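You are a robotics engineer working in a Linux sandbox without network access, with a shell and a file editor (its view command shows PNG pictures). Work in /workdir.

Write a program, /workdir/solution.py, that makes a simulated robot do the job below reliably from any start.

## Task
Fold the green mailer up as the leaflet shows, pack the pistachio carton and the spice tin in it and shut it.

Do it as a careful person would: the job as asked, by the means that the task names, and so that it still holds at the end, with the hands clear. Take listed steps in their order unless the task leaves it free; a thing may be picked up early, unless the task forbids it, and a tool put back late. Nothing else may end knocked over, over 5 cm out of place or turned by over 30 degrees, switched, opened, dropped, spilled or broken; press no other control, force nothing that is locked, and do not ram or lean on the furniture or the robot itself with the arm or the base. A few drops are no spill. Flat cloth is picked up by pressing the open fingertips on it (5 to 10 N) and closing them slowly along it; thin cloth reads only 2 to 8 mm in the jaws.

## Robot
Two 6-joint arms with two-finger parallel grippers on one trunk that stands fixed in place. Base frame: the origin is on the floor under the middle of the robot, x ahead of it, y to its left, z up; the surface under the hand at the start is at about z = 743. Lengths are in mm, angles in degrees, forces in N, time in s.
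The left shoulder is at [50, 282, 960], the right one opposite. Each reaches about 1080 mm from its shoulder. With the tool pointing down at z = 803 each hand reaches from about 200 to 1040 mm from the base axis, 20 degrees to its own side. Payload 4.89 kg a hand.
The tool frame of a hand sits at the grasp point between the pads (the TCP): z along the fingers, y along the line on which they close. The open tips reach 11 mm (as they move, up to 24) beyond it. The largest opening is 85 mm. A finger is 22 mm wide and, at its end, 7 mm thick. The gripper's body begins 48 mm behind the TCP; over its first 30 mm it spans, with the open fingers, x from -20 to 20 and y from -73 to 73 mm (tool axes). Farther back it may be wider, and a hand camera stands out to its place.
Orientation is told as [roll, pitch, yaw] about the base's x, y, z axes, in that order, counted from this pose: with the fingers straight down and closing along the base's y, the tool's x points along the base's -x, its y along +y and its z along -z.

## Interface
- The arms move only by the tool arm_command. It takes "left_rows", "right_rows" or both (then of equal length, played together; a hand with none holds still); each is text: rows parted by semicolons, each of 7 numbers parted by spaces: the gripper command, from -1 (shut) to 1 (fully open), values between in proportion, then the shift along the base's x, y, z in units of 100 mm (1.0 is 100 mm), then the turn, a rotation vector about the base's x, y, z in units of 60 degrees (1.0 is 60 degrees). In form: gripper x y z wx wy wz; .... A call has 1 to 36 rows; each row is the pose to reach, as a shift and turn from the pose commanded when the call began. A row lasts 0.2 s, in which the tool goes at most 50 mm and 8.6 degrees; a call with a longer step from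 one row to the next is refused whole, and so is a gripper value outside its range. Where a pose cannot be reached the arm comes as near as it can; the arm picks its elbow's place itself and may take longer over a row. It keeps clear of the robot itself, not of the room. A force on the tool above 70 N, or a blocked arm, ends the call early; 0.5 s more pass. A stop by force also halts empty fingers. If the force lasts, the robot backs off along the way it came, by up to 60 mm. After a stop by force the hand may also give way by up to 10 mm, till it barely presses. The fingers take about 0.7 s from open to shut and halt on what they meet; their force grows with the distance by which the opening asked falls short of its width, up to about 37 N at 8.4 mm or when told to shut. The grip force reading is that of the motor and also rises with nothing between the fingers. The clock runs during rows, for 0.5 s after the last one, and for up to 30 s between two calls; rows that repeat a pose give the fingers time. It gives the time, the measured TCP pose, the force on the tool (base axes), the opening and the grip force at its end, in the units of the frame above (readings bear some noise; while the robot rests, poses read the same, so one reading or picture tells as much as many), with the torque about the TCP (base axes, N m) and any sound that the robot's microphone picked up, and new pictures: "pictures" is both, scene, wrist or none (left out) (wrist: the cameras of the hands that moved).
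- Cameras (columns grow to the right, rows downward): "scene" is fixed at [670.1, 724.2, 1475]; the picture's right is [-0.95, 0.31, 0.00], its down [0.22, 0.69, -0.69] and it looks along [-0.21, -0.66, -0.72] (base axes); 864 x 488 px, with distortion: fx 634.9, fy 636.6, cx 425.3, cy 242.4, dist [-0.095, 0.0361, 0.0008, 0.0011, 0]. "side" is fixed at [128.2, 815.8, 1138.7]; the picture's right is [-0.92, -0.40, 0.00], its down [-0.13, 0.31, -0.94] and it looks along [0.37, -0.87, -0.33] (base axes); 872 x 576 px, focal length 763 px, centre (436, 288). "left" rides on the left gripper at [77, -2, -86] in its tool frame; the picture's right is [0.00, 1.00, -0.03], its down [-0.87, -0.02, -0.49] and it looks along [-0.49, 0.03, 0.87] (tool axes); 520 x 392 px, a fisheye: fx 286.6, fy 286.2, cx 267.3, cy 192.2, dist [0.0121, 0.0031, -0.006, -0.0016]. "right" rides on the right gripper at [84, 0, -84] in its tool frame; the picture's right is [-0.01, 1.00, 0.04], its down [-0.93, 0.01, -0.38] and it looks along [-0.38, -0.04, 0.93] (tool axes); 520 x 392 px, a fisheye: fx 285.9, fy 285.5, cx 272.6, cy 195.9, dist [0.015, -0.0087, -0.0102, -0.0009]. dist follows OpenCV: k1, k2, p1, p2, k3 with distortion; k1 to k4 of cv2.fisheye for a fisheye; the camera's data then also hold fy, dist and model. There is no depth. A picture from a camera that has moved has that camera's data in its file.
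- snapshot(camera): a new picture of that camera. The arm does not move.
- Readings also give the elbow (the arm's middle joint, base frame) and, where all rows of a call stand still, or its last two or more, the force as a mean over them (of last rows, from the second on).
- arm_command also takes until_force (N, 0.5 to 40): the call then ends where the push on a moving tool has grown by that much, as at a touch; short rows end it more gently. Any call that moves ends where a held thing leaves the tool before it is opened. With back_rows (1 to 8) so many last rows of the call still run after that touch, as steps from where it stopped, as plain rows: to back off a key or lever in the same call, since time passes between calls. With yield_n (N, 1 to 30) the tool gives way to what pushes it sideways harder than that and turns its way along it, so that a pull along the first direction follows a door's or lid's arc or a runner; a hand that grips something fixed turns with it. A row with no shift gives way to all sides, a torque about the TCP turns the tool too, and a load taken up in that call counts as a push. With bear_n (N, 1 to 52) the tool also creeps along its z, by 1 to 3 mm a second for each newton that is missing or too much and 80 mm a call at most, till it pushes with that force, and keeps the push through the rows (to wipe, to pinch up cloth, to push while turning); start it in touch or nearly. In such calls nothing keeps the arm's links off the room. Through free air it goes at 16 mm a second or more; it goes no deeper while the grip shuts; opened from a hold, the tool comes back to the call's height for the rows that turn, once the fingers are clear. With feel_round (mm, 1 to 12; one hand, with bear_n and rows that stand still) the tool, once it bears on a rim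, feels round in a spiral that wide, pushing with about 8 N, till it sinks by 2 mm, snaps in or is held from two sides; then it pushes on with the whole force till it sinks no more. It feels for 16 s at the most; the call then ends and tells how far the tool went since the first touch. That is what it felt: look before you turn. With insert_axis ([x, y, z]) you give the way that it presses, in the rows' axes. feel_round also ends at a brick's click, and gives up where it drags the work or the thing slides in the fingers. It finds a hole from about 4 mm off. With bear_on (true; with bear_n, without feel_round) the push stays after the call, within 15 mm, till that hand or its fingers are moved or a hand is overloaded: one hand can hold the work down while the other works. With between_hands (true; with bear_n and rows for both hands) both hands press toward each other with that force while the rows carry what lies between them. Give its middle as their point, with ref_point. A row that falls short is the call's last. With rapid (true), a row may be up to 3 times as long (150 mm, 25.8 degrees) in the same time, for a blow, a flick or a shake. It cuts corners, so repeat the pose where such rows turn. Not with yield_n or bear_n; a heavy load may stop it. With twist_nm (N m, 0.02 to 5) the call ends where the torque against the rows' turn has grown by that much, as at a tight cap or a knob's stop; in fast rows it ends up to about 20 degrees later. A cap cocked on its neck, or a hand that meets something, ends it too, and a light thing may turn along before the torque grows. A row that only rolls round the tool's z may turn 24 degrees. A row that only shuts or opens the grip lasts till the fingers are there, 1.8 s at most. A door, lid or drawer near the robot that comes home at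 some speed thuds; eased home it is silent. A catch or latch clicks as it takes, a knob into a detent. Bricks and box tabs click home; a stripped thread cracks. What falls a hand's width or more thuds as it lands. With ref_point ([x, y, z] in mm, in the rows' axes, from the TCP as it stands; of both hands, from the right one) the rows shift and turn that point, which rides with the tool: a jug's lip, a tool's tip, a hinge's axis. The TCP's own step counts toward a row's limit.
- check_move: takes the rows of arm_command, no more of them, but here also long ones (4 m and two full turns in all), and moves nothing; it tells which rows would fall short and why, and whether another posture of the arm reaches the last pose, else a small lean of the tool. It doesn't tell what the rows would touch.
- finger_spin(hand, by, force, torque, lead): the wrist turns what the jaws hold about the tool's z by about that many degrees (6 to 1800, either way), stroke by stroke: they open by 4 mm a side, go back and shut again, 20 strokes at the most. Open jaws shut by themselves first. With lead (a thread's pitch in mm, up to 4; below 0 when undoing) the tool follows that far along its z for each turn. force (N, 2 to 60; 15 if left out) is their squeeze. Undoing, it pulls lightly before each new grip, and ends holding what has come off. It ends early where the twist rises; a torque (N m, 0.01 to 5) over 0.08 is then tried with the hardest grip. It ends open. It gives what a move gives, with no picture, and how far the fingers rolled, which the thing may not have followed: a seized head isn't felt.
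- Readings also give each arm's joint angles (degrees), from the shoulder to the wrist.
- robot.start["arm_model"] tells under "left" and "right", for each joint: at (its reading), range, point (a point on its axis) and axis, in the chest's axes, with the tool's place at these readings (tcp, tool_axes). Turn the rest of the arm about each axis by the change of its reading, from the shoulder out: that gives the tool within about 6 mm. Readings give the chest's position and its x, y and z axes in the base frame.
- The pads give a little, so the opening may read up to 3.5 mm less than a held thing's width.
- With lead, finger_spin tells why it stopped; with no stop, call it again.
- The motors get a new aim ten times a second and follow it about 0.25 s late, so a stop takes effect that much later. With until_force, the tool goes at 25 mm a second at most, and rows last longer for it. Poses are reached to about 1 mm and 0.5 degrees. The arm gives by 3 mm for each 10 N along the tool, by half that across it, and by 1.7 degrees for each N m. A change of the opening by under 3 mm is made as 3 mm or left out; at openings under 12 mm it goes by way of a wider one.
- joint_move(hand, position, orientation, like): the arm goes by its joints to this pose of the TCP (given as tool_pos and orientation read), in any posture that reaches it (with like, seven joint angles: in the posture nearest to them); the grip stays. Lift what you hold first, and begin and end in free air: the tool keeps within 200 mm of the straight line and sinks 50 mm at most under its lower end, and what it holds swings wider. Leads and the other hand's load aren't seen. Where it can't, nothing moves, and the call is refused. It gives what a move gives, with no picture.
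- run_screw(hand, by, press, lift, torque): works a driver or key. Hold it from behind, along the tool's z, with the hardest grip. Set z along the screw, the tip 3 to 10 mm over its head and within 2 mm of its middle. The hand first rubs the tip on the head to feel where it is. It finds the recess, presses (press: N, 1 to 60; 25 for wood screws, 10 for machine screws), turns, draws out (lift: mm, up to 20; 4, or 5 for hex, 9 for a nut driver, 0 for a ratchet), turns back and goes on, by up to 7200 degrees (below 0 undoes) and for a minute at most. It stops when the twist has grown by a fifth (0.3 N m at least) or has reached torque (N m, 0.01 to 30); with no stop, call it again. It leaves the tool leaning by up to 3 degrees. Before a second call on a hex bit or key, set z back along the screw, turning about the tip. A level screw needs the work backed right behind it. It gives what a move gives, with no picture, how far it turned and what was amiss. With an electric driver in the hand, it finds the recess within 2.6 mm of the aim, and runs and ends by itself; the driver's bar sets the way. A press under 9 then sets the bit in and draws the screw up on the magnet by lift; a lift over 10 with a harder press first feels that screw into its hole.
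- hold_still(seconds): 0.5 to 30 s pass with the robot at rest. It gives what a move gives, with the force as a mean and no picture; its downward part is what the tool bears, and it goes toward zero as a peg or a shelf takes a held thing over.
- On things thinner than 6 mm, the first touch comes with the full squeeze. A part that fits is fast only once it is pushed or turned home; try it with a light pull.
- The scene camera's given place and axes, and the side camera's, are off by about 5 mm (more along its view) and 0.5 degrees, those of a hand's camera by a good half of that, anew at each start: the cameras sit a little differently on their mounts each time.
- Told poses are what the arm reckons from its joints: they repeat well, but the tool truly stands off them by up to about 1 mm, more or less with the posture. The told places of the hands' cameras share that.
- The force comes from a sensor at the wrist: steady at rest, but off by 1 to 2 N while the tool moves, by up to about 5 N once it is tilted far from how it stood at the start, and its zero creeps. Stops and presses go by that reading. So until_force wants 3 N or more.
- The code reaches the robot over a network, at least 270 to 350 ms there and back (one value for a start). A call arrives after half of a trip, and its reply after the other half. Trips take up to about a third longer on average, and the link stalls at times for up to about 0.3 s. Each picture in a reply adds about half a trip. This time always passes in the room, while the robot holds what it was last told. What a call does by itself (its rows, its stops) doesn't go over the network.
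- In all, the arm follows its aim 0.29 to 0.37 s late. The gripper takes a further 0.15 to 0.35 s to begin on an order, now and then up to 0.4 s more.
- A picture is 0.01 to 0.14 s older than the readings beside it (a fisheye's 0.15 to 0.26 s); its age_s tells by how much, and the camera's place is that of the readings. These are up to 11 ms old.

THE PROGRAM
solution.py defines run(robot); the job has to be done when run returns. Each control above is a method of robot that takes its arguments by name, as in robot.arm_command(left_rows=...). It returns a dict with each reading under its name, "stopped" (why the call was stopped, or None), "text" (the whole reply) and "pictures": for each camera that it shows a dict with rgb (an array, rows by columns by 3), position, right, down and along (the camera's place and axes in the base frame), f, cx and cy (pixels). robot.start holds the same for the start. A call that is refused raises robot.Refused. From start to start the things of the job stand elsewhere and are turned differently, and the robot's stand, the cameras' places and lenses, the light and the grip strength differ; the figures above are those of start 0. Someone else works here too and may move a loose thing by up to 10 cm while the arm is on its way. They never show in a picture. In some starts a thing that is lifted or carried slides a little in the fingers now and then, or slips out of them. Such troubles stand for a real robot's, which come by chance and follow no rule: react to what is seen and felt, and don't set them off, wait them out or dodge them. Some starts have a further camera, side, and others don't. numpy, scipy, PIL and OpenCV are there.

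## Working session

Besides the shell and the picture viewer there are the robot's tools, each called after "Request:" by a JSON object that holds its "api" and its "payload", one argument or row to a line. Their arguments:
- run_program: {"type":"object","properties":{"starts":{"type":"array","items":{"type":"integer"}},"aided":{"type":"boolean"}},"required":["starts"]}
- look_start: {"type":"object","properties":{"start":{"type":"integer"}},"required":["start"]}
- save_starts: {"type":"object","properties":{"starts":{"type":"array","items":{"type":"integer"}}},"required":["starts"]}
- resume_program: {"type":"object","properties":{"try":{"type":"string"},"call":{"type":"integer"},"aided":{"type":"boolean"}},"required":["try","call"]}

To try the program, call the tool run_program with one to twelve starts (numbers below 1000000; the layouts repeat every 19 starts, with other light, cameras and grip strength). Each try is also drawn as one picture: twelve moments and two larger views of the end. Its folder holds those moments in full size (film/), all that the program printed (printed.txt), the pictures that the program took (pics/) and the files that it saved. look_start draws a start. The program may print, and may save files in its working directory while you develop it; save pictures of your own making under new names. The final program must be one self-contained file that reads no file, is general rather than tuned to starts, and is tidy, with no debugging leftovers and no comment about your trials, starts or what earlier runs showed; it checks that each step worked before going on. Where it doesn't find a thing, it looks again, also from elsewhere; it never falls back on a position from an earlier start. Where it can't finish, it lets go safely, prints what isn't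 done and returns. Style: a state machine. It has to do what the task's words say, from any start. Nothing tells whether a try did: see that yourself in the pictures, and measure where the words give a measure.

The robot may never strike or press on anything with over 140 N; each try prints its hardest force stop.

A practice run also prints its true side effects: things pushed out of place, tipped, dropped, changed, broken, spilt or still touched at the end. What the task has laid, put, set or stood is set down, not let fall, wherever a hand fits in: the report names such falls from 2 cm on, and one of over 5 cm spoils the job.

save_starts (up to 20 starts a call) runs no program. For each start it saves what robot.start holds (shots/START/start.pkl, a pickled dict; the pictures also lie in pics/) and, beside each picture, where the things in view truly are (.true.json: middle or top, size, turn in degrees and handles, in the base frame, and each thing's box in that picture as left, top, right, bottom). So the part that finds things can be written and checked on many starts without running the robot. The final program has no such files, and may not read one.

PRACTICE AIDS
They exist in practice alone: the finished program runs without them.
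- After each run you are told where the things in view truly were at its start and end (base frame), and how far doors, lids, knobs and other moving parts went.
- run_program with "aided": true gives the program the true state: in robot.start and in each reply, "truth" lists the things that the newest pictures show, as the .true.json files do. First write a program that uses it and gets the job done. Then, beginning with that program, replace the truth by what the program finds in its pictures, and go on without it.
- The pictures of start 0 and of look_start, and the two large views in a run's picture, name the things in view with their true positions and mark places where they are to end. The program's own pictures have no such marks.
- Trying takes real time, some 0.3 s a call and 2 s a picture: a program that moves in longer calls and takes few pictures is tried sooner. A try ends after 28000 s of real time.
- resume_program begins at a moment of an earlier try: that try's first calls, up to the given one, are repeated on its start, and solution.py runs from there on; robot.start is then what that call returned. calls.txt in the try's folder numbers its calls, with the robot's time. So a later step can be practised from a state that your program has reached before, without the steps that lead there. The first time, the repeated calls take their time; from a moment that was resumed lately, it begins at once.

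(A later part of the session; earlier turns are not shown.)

```bash
cd /workdir && ls src dev && cat src/a_head.py src/c_arms.py
```

```text
dev:
cam.py
ear.py
geo.py
hooks.py
lib.py
main.py
mont.py
room.py
show.py
t1.py
t2.py
tab.py

src:
a_head.py
c_arms.py
e_job.py
"""Folds the green mailer, packs the pistachio carton and the spice tin in it and shuts it."""
import cv2
import numpy as np
from scipy import ndimage, optimize
from scipy.spatial.transform import Rotation

X, Y, Z = np.eye(3)
DOWN = np.diag([-1.0, 1.0, -1.0])
RIGHT, LEFT = 1, -1
NAME = {RIGHT: "right", LEFT: "left"}


class Failed(Exception):
    """A step did not work."""


def turn(axis, degrees):
    return Rotation.from_rotvec(np.asarray(axis, float) * degrees, degrees=True).as_matrix()


def turn_vector(matrix):
    return Rotation.from_matrix(matrix).as_rotvec(degrees=True)


def unit(degrees):
    return np.array([np.cos(np.radians(degrees)), np.sin(np.radians(degrees))])


def wrap(degrees, period=360.0):
    return (degrees + period / 2) % period - period / 2


def steps(first, last, size):
    return np.linspace(first, last, max(2, int(np.ceil(abs(last - first) / size)) + 1))


class Frame:
    """A frame on the table top, turned by yaw about the base's z."""

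    def __init__(self, origin, yaw):
        self.origin = np.array(origin, float)
        self.yaw = float(yaw)
        self.axes = turn(Z, yaw)

    def to_base(self, points):
        return np.asarray(points, float) @ self.axes.T + self.origin

    def from_base(self, points):
        return (np.asarray(points, float) - self.origin) @ self.axes

    def moved(self, x=0.0, y=0.0, yaw=0.0, z=0.0):
        return Frame(self.to_base([x, y, z]), self.yaw + yaw)


# ---------------------------------------------------------------------------------------------
# The arms
# ---------------------------------------------------------------------------------------------

PAD_HALF_WIDTH, PAD_THICKNESS = 10.5, 6.3
FINGER_CORNERS = np.array([[PAD_HALF_WIDTH, PAD_THICKNESS, 0], [7.5, 12.5, -7]])
GIVE_DOWN, GIVE_ACROSS = 0.32, 0.37  # mm for each newton at the fingertips


def pose(x, y, z, camera=-90.0, out=0.0, back=0.0, grip=0.0):
    """A hand's pose in a frame on the table; for the left hand, x and all angles are mirrored.

    x, y, z is the point between the fingertips, camera the bearing of the hand's camera, out and
    back how far the wrist leans toward +x and +y, and grip the opening.
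    """
    return np.array([x, y, z, camera, out, back, grip], float)


def shifted(start, x=0.0, y=0.0, z=0.0, grip=None):
    result = start + [x, y, z, 0, 0, 0, 0]
    if grip is not None:
        result[6] = grip
    return result


def tool_axes(camera, out, back):
    return turn([-back, out, 0], 1) @ turn(Z, camera + 180) @ DOWN


def tool_angles(axes):
    wrist = -axes[:, 2]
    aside = np.hypot(wrist[0], wrist[1]) + 1e-9
    out, back = wrist[:2] / aside * np.degrees(np.arctan2(aside, wrist[2]))
    upright = turn([back, -out, 0], 1) @ axes
    return wrap(np.degrees(np.arctan2(upright[1, 0], upright[0, 0])) + 70) - 70, out, back


def tip_reach(grip):
    """How far the fingertips stand beyond the TCP; the fingers swing on 57.5 mm links."""
    return np.sqrt(57.5 ** 2 - (grip / 2 - 5.7) ** 2) - 33.0


def touching(point, normal, camera=-90.0, out=0.0, back=0.0):
    """The pose in which the shut fingertips, beside the point, just touch a plane.

    The normal points from the fingers into the plane.
    """
    normal = np.asarray(normal, float)
    x, y, z = normal @ tool_axes(camera, out, back)
    return pose(*(point - normal * max(FINGER_CORNERS @ [abs(x), abs(y), z])), camera, out, back)


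class Arms:
    """Moves both hands along paths of poses given in self.frame."""

    def __init__(self, robot):
        self.robot = robot
        self.reading = robot.start
        self.frame = Frame([0, 0, 0], -90)
        self.clicks = 0
        self.aim = {}
        for hand in NAME:
            self.aim[hand] = (*self.tool(hand), min(85.0, self.opening(hand)))

    def tool(self, hand):
        angles = self.reading[NAME[hand] + "_orientation"]
        axes = Rotation.from_euler("xyz", angles, degrees=True).as_matrix() @ DOWN
        return np.array(self.reading[NAME[hand] + "_tool_pos"], float), axes

    def opening(self, hand):
        return self.reading[NAME[hand] + "_grip_width"]

    def force(self, hand):
        return np.array(self.reading[NAME[hand] + "_wrist_force"]) @ self.frame.axes * [hand, 1, 1]

    def to_tool(self, hand, where):
        axes = np.diag([hand, 1, 1]) @ tool_axes(*where[3:6]) @ np.diag([1, hand, 1])
        axes = self.frame.axes @ axes
        tip = self.frame.to_base(where[:3] * [hand, 1, 1])
        return tip - axes[:, 2] * tip_reach(where[6]), axes, where[6]

    def to_pose(self, hand, position, axes, grip):
        tip = self.frame.from_base(position + axes[:, 2] * tip_reach(grip)) * [hand, 1, 1]
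        axes = np.diag([hand, 1, 1]) @ self.frame.axes.T @ axes @ np.diag([1, hand, 1])
        return pose(*tip, *tool_angles(axes), grip)

    def at(self, hand):
        """Where the hand is."""
        return self.to_pose(hand, *self.tool(hand), self.opening(hand))

    def sent(self, hand):
        """Where the hand was told to be."""
        return self.to_pose(hand, *self.aim[hand])

    def settle(self, *hands):
        """Takes the measured poses of hands in free air as their commanded ones."""
        self.reading = self.robot.hold_still(seconds=0.5)
        for hand in hands:
            self.aim[hand] = (*self.tool(hand), self.aim[hand][2])

    def move(self, hand, *path, **options):
        return self.move_both({hand: path}, **options)

    def move_both(self, paths, speed=200.0, carrying=False, **options):
        """Runs the hands' paths together, pose by pose. Returns why it stopped early, or None."""
        rows = self.sample(paths, speed)
        while rows:
            part, rows = rows[:20], rows[20:]
            texts = {NAME[hand] + "_rows": "; ".join(self.row_text(hand, row[hand]) for row in part)
                     for hand in paths}
            self.reading = self.robot.arm_command(**texts, **options)
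            self.clicks += self.reading["text"].count("click")
            self.aim.update(part[-1])
            stopped = self.reading["stopped"]
            if not stopped:
                continue
            for hand in NAME if "left the tool" not in stopped else paths:
                self.aim[hand] = (*self.tool(hand), self.aim[hand][2])
            if carrying or "left the tool" not in stopped:
                return stopped
            done = np.argmin([sum(self.distance(hand, row[hand]) for hand in paths) for row in part])
            rows = part[done:] + rows
        return None

    def distance(self, hand, target):
        position, axes, _ = self.aim[hand]
        return np.linalg.norm(target[0] - position) + 5 * np.linalg.norm(turn_vector(target[1] @ axes.T))

    def sample(self, paths, speed):
        rows = []
        here = {hand: self.sent(hand) for hand in paths}
        for index in range(max(len(path) for path in paths.values())):
            there = {hand: path[min(index, len(path) - 1)] for hand, path in paths.items()}
            count = 1.0
            for hand in paths:
                change = there[hand] - here[hand]
                pace = min(speed, 90.0) if there[hand][2] < 50 else speed
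                count = max(count, np.linalg.norm(change[:3]) / (0.2 * pace),
                            (abs(change[3]) + np.linalg.norm(change[4:6])) / 8.3,
                            abs(change[6]) / (0.2 * min(speed, 100.0)))
            count = int(np.ceil(count))
            for share in np.arange(1, count + 1) / count:
                rows.append({hand: self.to_tool(hand, here[hand] + share * (there[hand] - here[hand]))
                             for hand in paths})
            here = there
        return rows

    def row_text(self, hand, target):
        position, axes, grip = target
        shift = (position - self.aim[hand][0]) / 100
        twist = turn_vector(axes @ self.aim[hand][1].T) / 60
        return " ".join("%.5f" % value for value in (np.clip(grip / 42.5 - 1, -1, 1), *shift, *twist))
```

```bash
cd /workdir && cat src/e_job.py && cat mk dev/hooks.py dev/main.py
```

```text
# ---------------------------------------------------------------------------------------------
# The job
# ---------------------------------------------------------------------------------------------

HALF_LENGTH, HALF_DEPTH, WALL, MID = 93.2, 56.5, 61.0, 1.5
LID, FLAP, AJAR = 109.4, 56.0, 44.0
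PARK = pose(230, -40, 200)


class Job:
    def __init__(self, robot):
        self.robot = robot
        self.arms = Arms(robot)

    # Holding and prying ------------------------------------------------------------------------

    def park(self, *hands):
        arms = self.arms
        paths = {}
        for hand in hands or NAME:
            here = arms.sent(hand)
            wrist = -tool_axes(*here[3:6])[:, 2]
            clear = shifted(here, *(wrist * np.clip(120 - here[2], 0, 90)))
            paths[hand] = [clear, PARK]
        arms.move_both(paths)
        arms.settle(*paths)

    def lift(self, hand, height=90):
        here = self.arms.sent(hand)
        if here[2] < height:
            self.arms.move(hand, shifted(here, z=min(20, height - here[2])), shifted(here, z=height - here[2]))

    def hold(self, hand, spot, force):
        """Presses the fingertips on the card with that force; the hand stands just above the spot."""
        arms = self.arms
        free = np.clip(arms.force(hand)[2], -4, 4)
        lean = spot[4:6]
        skew = -0.11 * np.sin(np.radians(2 * lean))
        target = shifted(spot, *(skew * force), -GIVE_DOWN * force)
        arms.move(hand, spot, target, speed=30)
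        for _ in range(3):
            missing = force - (arms.force(hand)[2] - free)
            if abs(missing) < 0.2 * force:
                return
            target = shifted(target, z=-np.clip(GIVE_DOWN * missing, -5, 5))
            arms.move(hand, target, speed=30)
        raise Failed("the hand does not bear on the card")

    def pry(self, hand, hinge, outward, length, angle, first_push, push):
        """Lifts a flat panel by pushing at its free edge while the finger follows it upward."""
        arms = self.arms
        outward = np.asarray(outward, float)
        finger = PAD_THICKNESS if outward[1] else PAD_HALF_WIDTH

        def on_edge(radius, degrees, level):
            c, s = unit(degrees)
            point = np.append(hinge + outward * (radius * c + MID * s + finger),
                              level + radius * s + MID * (1 - c))
            return pose(*point, camera=0)

        arms.move(hand, on_edge(length + 9, 0, 80), on_edge(length + 9, 0, 8))
        free = arms.force(hand)
        arms.move(hand, on_edge(length + 7, 0, -2.5), speed=25)
        level = arms.at(hand)[2] - 0.4
        radius = length - 1.5
        for _ in range(6):
            arms.move(hand, on_edge(radius, 0, level), speed=20)
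            missing = first_push - (arms.force(hand) - free)[:2] @ outward
            if missing < 1.5:
                break
            radius -= min(2.2, GIVE_ACROSS * missing)
        else:
            return False
        radius += GIVE_ACROSS * (first_push - missing)

        def lifting(degrees):
            return on_edge(radius - GIVE_ACROSS * np.interp(degrees, [0, 6], [first_push, push]), degrees, level)

        for a in (4, 8, 12, 16, 20):
            arms.move(hand, lifting(a - 2), lifting(a), speed=25)
        arms.move(hand, *map(lifting, steps(24, angle, 4)), speed=50)
        pressing = (arms.force(hand) - free)[:2] @ outward
        path = [on_edge(radius - GIVE_ACROSS * push * np.interp(a, [0.5 * angle, angle], [0.2, 1]), a, level)
                for a in steps(angle, 0.5 * angle, 6)]
        arms.move(hand, *path, on_edge(radius + 14, 0.4 * angle, level), speed=80)
        return pressing > 0.25 * push

    def hold_side_panel(self, hand, force=20, x=188):
        """Holds the blank by the side panel that lies flat on this hand's side."""
        spot = pose(x, 0, 5.5, camera=0, out=15, grip=56)
        self.lift(hand)
        self.arms.move(hand, shifted(spot, x=20, z=90), shifted(spot, z=8))
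        self.hold(hand, spot, force)

    # The walls ---------------------------------------------------------------------------------

    def crease_back_wall(self, hand):
        """Holds the back wall flat and lifts the floor, which bends the crease between them."""
        arms, other = self.arms, -hand
        spot = touching([22, 84, 3], -Z, camera=0, out=30, back=5)
        arms.move(other, shifted(spot, z=100), shifted(spot, z=8))
        self.hold(other, spot, 32)
        return self.pry(hand, np.array([-28, HALF_DEPTH]), -Y[:2], 173.5, 54, 9, 9)

    def crease_front_wall(self, hand):
        arms, other = self.arms, -hand
        spot = touching([22, 15, 3], -Z, camera=0, out=30, back=5)
        arms.move_both({other: [shifted(arms.sent(other), z=35)], hand: [shifted(arms.sent(hand), y=-25)]}, speed=60)
        arms.move(other, shifted(arms.sent(other), z=15), shifted(spot, y=8, z=40), shifted(spot, y=5, z=25))
        arms.move(other, shifted(spot, y=1, z=8), speed=40)
        self.hold(other, spot, 36)
        return self.pry(hand, np.array([-28, -HALF_DEPTH]), -Y[:2], 60.5, 64, 12, 14)

    def fold_front_wall(self, hand, angle, first=22):
        arms = self.arms

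        def before(a):
            lean = np.interp(a, [90, 140], [15, 0])
            c, s = unit(a)
            steep = unit(max(a, 90 - lean))
            out, up = 60.5 * unit(a) + MID * np.array([s, -c]) - 17 * steep
            return touching(np.array([-28, -HALF_DEPTH - out, MID + up]), [0, *steep[::-1]], camera=0, back=-lean)

        start = before(first)
        arms.move(hand, shifted(start, y=-15, z=25), shifted(start, y=-10))
        arms.move(hand, start, speed=40)
        arms.move(hand, *[before(a) for a in steps(first, angle, 8)], speed=60)
        arms.move(hand, *[before(a) for a in steps(angle, 55, 12)], speed=80)
        arms.move(hand, shifted(arms.sent(hand), y=-10, z=20), shifted(arms.sent(hand), y=-10, z=80))

    def fold_back_wall(self, hand, angle, first=7):
        arms = self.arms

        def behind(a):
            c, s = unit(a)
            radius = np.interp(a, [20, 140], [200, 212])
            x, out = 54, np.interp(a, [110, 145], [58, 35])
            point = np.array([x, HALF_DEPTH + radius * c + MID * s, MID + radius * s - MID * c])
            return touching(point, [0, -s, c], camera=-180, out=out)

        start = behind(first)
        arms.move(hand, shifted(start, x=130, y=-60, z=150), shifted(start, x=70, z=100), shifted(start, x=50))
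        arms.move(hand, start, speed=80)
        arms.move(hand, *[behind(a) for a in steps(first, angle, 6)], speed=110)
        arms.move(hand, *[behind(a) for a in steps(angle, 65, 8)], speed=140)
        arms.move(hand, shifted(arms.sent(hand), x=130, z=30), pose(230, 0, 230, -140, 30))

    def fold_ears(self, hand, angle):
        arms = self.arms

        def outside(a, end, height):
            """end is 1 for the back ear and -1 for the front ear."""
            c, s = unit(a)
            radius = np.interp(a, [30, 90], [41, 36])
            out = np.interp(a, [60, 130], [45, 0]) if end > 0 else np.interp(a, [45, 120], [20, 0])
            back = np.interp(a, [25, 70], [0, -24]) if end > 0 else 0
            y, z = [HALF_DEPTH, MID] + height * unit(80) + (radius * s - MID * c) * unit(170)
            return touching(np.array([90 + radius * c + MID * s, end * y, z]), [-s, -end * c, 0], out=out, back=back)

        for end in (1, -1):
            start = shifted(outside(0, end, 30), y=end * 26, z=-6)
            arms.move(hand, shifted(start, x=60, z=90), shifted(start, x=30, z=10), start)
            for a0, a1 in ((0, 45), (50, 90), (95, 130), (135, angle)):
                arms.move(hand, *[outside(a, end, 30 - a / 16) for a in steps(a0, a1, 12)], speed=60)
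            arms.move(hand, *[outside(a, end, 14 + a / 20) for a in steps(angle, 65, 15)], speed=80)
            arms.move(hand, shifted(arms.sent(hand), x=20, z=3), shifted(arms.sent(hand), x=45, z=30))

    def hold_floor(self, hand):
        spot = touching([25, -4, 3], -Z, camera=0, out=18, back=-5)
        self.arms.move(hand, shifted(spot, x=30, y=-25, z=130), shifted(spot, z=8))
        self.hold(hand, spot, 30)

    def raise_side(self, hand):
        """Bends the side panel up and over once; it springs back half way."""
        arms = self.arms
        self.pry(hand, np.array([157.0, -4]), X[:2], 64, 68, 6, 10)
        start = on_side(0, 22, 46, y=-4)
        arms.move(hand, shifted(start, x=12, z=15), shifted(start, x=8))
        arms.move(hand, start, *[on_side(0, a, 46, y=-4) for a in steps(28, 60, 8)], speed=60)
        arms.move(hand, *[on_side(a, 60, 46, y=-4) for a in steps(8, 90, 8)], speed=70)
        arms.move(hand, *[on_side(90, a, 46, y=-4) for a in steps(68, 102, 8)], speed=50)
        arms.move(hand, *[on_side(90 - a, 102 - 1.2 * a, 46, y=-4) for a in steps(8, 52, 8)], speed=90)

    def stand_side(self, hand):
        """Stands the outer wall up and ends with the fingertips flat on its top."""
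        arms = self.arms
        arms.move(hand, shifted(on_side(48, 55, 9), x=14), on_side(48, 55, 9), speed=60)
        arms.move(hand, *[on_side(a, 55 + (a - 48) / 3, 9) for a in steps(54, 87, 8)], speed=40)
        arms.move(hand, *[on_side(87, a, 9) for a in steps(76, 95, 8)], speed=30)

    def square_walls(self, hand):
        """Draws both walls upright by the top edges of the two ears on this hand's side."""
        arms = self.arms
        self.lift(hand, 85)
        arms.move(hand, pose(96, 0, 85, camera=0, grip=85), pose(96, 0, 68, camera=0, grip=85))
        arms.move(hand, *[pose(96, y, z, camera=0, back=back, grip=grip) for grip, y, z, back in (
            (85, 0, 61.5, 0), (70, 0, 58.8, 0), (54, 0, 55.6, -1), (38, 2, 52.5, -4), (28, 3, 50, -6))], speed=25)

    def crease_rim(self, hand):
        """Presses the top of the side wall half way over, then leans on its outer edge."""
        arms = self.arms
        top = on_side(90, 92, 9)
        arms.move(hand, top + [0, 0, -4, 0, -8, 0, 0], speed=20)
        level = arms.at(hand)[2]
        for depth in np.arange(7, 20, 1.5):
            arms.move(hand, top + [-(depth - 7) / 3, 0, -depth, 0, -8, 0, 0], speed=20)
            if arms.at(hand)[2] < level - 2.4:
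                break
        else:
            raise Failed("the rim of a side wall does not crease")
        arms.move(hand, *[on_rim(out, 12) for out in (0, 10, 20, 30)], on_rim(40, 20), speed=30)

    def tuck_inner_wall(self, hand):
        """The other hand swings the inner wall down, this one presses its tabs into the floor."""
        arms, other = self.arms, -hand

        def against(a, lift=0.0):
            c, s = unit(a)
            x, z = [-87, 66 + lift] + 50 * np.array([c, -s]) + MID * np.array([s, c])
            return touching(np.array([x, -8, z]), [-s, 0, -c], out=57)

        self.lift(other, 100)
        arms.move(other, pose(70, -20, 130, -45, 25), shifted(against(10), x=40, z=50), against(10))
        clicks = arms.clicks
        for beyond in (98, 101, 104):
            leaning = on_rim(40, 20)
            arms.move(hand, shifted(leaning, x=7), shifted(leaning, x=7), shifted(leaning, x=2), speed=20)
            arms.move(other, *map(against, steps(25, 70, 10)), speed=60)
            arms.move(other, against(80, 1), against(90, 3.5), against(beyond, 4), speed=25)
            arms.move(hand, *[on_rim(out, 15) for out in (30, 20, 10)], on_rim(0, 25), speed=30)
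            arms.move_both({hand: [on_rim(0, 52)], other: [against(beyond - 3, 0)]}, speed=15)
            if arms.clicks >= clicks + 2:
                arms.move(other, against(70), against(10), shifted(against(10), x=40, z=55), pose(70, -20, 140, -90, 30))
                arms.move(hand, on_rim(0, -20), shifted(on_rim(0, 0), x=50, y=-15, z=25), speed=60)
                return True
            arms.move(hand, *[on_rim(out, 15) for out in (0, 10, 20, 30)], leaning, speed=30)
            arms.move(other, against(70), against(40), speed=60)
        return False

    # The lid -----------------------------------------------------------------------------------

    def hold_rim(self, hand, force=22):
        spot = pose(97, -18, 63.5, camera=0, out=25)
        self.arms.move(hand, shifted(spot, x=45, y=-15, z=50), shifted(spot, z=8))
        self.hold(hand, spot, force)

    def crease_flap(self, hand):
        """Takes the flap by its faces and bends it forward."""
        arms = self.arms

        def on_flap(angle, grip=0, radius=24):
            tilt = np.interp(angle, [0, 60], [4, -4])
            c, s = unit(angle)
            return pose(15, *on_lid(tilt, LID + radius * c, radius * s), camera=0, back=-tilt - angle, grip=grip)

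        arms.move(hand, shifted(on_flap(0, 60, 75), x=190, y=-20), on_flap(0, 60, 75))
        arms.move(hand, on_flap(0, 60), speed=80)
        arms.move(hand, *[on_flap(0)] * 3, speed=50)
        for a0, a1 in ((0, 30), (36, 68)):
            arms.move(hand, *map(on_flap, steps(a0, a1, 6)), speed=40)
        arms.move(hand, *map(on_flap, steps(62, 36, 8)), *[on_flap(36, 50)] * 3, speed=60)
        clear = on_flap(36, 50, 80)
        arms.move(hand, clear, shifted(clear, x=190))

    def tuck_wings(self):
        """Each hand takes a wing, turns it in and leads it inside the side wall."""
        arms = self.arms

        def both(path, **options):
            return arms.move_both({LEFT: path, RIGHT: path}, **options)

        both([shifted(on_wing(0, 4, 50, 50), x=40), on_wing(0, 4, 50, 50)])
        both([on_wing(0, 4, 50)], speed=80)
        both([on_wing(0, 4)] * 3, speed=50)
        for a0, a1 in ((0, 60), (65, 94)):
            both([on_wing(a, 4) for a in steps(a0, a1, 6)], speed=40)
        both([on_wing(94, a) for a in steps(4, AJAR, 5)] + [on_wing(89, AJAR)], speed=40)

    def leave_wing(self, hand):
        self.arms.move(hand, *[on_wing(89, AJAR, 16)] * 3, speed=40)
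        clear = on_wing(89, AJAR, 16, 38)
        self.arms.move(hand, clear, shifted(clear, x=90), speed=80)

    def shut_lid(self, hand):
        """Takes lid and flap between the fingertips, leads the flap in and presses the lid down."""
        arms = self.arms

        def astride(tilt, angle):
            c, s = unit(angle)
            rear = on_lid(tilt, LID - 32, -MID)
            span = rear - on_lid(tilt, LID + 34 * c + MID * s, 34 * s - MID * c)
            grip, lean = np.linalg.norm(span), np.degrees(np.arctan2(span[1], span[0]))
            return pose(20, *(rear - grip / 2 * unit(lean)), camera=0, back=-lean, grip=grip)

        def on_top(tilt, lean, depth=0.0):
            y, z = on_lid(tilt, LID - 32, -MID) - 30 * unit(lean)
            return pose(20, y, z - depth, camera=0, back=-lean, grip=60)

        self.leave_wing(hand)
        start = astride(AJAR, 38)
        arms.move(hand, shifted(start, x=150, z=70), shifted(start, z=45))
        arms.move(hand, start, speed=50)
        self.leave_wing(-hand)
        arms.move(-hand, pose(170, -30, 120, camera=0, out=25))
        self.hold_rim(-hand)
        for tilt, angle in ((45, 55), (46, 70), (48, 90), (50, 110), (56, 113), (62, 112), (68, 106)):
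            arms.move(hand, astride(tilt, angle), speed=30)
        for tilt, lean, depth in ((70, 25, 0), (78, 12, 0), (84, 5, 0), (90, 0, 0), (90, -3, 4), (90, -3, 8)):
            arms.move(hand, on_top(tilt, lean, depth), speed=30)
        arms.move(hand, on_top(90, 0, -50), speed=50)


def on_wing(angle, tilt, grip=0.0, above=0.0):
    """The jaws on a wing that is turned in by angle."""
    axes = turn(X, tilt) @ turn(Z, -angle) @ turn(Y, 12) @ turn(Z, 180) @ DOWN
    c, s = unit(angle)
    tip = np.array([82 + 38 * c, *on_lid(tilt, 71, 38 * s)]) - above * axes[:, 2]
    return pose(*tip, *tool_angles(axes), grip)


def on_lid(tilt, along, inward):
    """y and z of a point that lies so far along the lid and inside it; tilt counts from upright."""
    return np.array([HALF_DEPTH + 1, WALL + MID]) + along * unit(90 + tilt) + inward * unit(180 + tilt)


def on_side(outer, bend, radius, y=-16):
    """The fingertips' inner corner on the outside of an inner wall, radius from its crease."""
    a = outer + bend
    lean = np.interp(a, [120, 165], [15, 0])
    c, s = unit(a)
    edge = [HALF_LENGTH, MID] + 61 * unit(outer) + 7 * unit(outer + 10) + 62 * unit(a) + MID * np.array([s, -c])
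    x, z = edge - (62 - radius) * unit(max(a, 90 - lean)) + PAD_HALF_WIDTH * unit(-lean)
    return pose(x, y, z, camera=0, out=lean)


def on_rim(out, force):
    """The fingertips rolled on the half-creased rim of a side wall to that lean."""
    x, z = np.array([86.5, 67]) - 1.5 * unit(-out)
    return pose(x - 0.11 * force * np.sin(np.radians(2 * out)), -16, z - GIVE_DOWN * force, camera=0, out=out)


#!/bin/bash
cd /workdir; cat src/[a-y]_*.py dev/hooks.py dev/main.py > solution.py; python3 -m py_compile solution.py
# ---- dev hooks
import sys, pickle, builtins, re, traceback
np.set_printoptions(suppress=True, linewidth=200)
_log = open('log.txt', 'w'); _rec = []
def log(*a): builtins.print(*a, file=_log, flush=True)
SHORT = {'front wall':'F','back wall':'B','lid':'Lid','tuck flap':'T','left lid wing':'WL','right lid wing':'WR','left front ear':'eFL','right front ear':'eFR','left back ear':'eBL','right back ear':'eBR','left outer wall':'oL','left wall top':'tL','left inner wall':'iL','right outer wall':'oR','right wall top':'tR','right inner wall':'iR'}
class Spy:
    def __init__(s, robot):
        s.r = robot; s.start = robot.start; s.Refused = robot.Refused; s.job = None; s.T = {}; s.n = 0; s.take(robot.start)
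    def take(s, rep):
        s.now = {o['name'].replace('green mailer ', ''): o for o in rep.get('truth') or []}; s.T.update(s.now)
    def __getattr__(s, name):
        def call(**kw):
            rep = getattr(s.r, name)(**kw); s.take(rep); s.n += 1
            f = sys._getframe(1); tags = []
            while f:
                if f.f_code.co_name not in ('move', 'move_both', 'run', 'main', '<lambda>') and f.f_globals is globals(): tags.append(f.f_code.co_name)
                f = f.f_back
            a = s.job.arms
            _rec.append(dict(n=s.n, call=name, tag='<'.join(tags[:2]), hands=[h for h in NAME if NAME[h] + '_rows' in kw], frame=(a.frame.origin.copy(), a.frame.yaw), cam=kw.get('camera'), truth=s.now,
                rep={k: v for k, v in rep.items() if k not in ('pictures', 'truth')}))
            return rep
        return call
def true_frame(spy, z=None):
    T = spy.now; m = T['green mailer']
    src = [(0, 0)]; dst = [m['centre'][:2]]
    for n, p in (('front wall', (0, -56.5)), ('back wall', (0, 56.5)), ('left outer wall', (-93.2, 0)), ('right outer wall', (93.2, 0))):
        if n in T: src.append(p); dst.append(T[n]['pivot'][:2])
    src = np.array(src, float); dst = np.array(dst); yaw = m['yaw']
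    if len(src) > 2:
        a = (src - src.mean(0)) @ [1, 1j]; b = (dst - dst.mean(0)) @ [1, 1j]
        yaw = (yaw + 2 * np.degrees(np.angle((b * a.conj()).sum()))) / 3
    o = (dst - src @ turn(Z, yaw)[:2, :2].T).mean(0)
    return Frame([*o, m['foot_top_z'][0] - .3 if z is None else z], yaw)
def run(robot):
    spy = Spy(robot); job = spy.job = Job(spy)
    try: main(job, spy)
    except Exception: log(traceback.format_exc()[-900:])
    pickle.dump(_rec, open('rec.pkl', 'wb'))
def main(job, spy):
    def see():
        spy.snapshot(camera='side'); job.arms.frame = true_frame(spy, 749.5)
    see(); job.park(); see()
    job.hold_rim(RIGHT); job.crease_flap(LEFT); job.park(); see()
    job.tuck_wings()
    job.shut_lid(LEFT)
    job.park(); see(); spy.snapshot(camera='scene')
```

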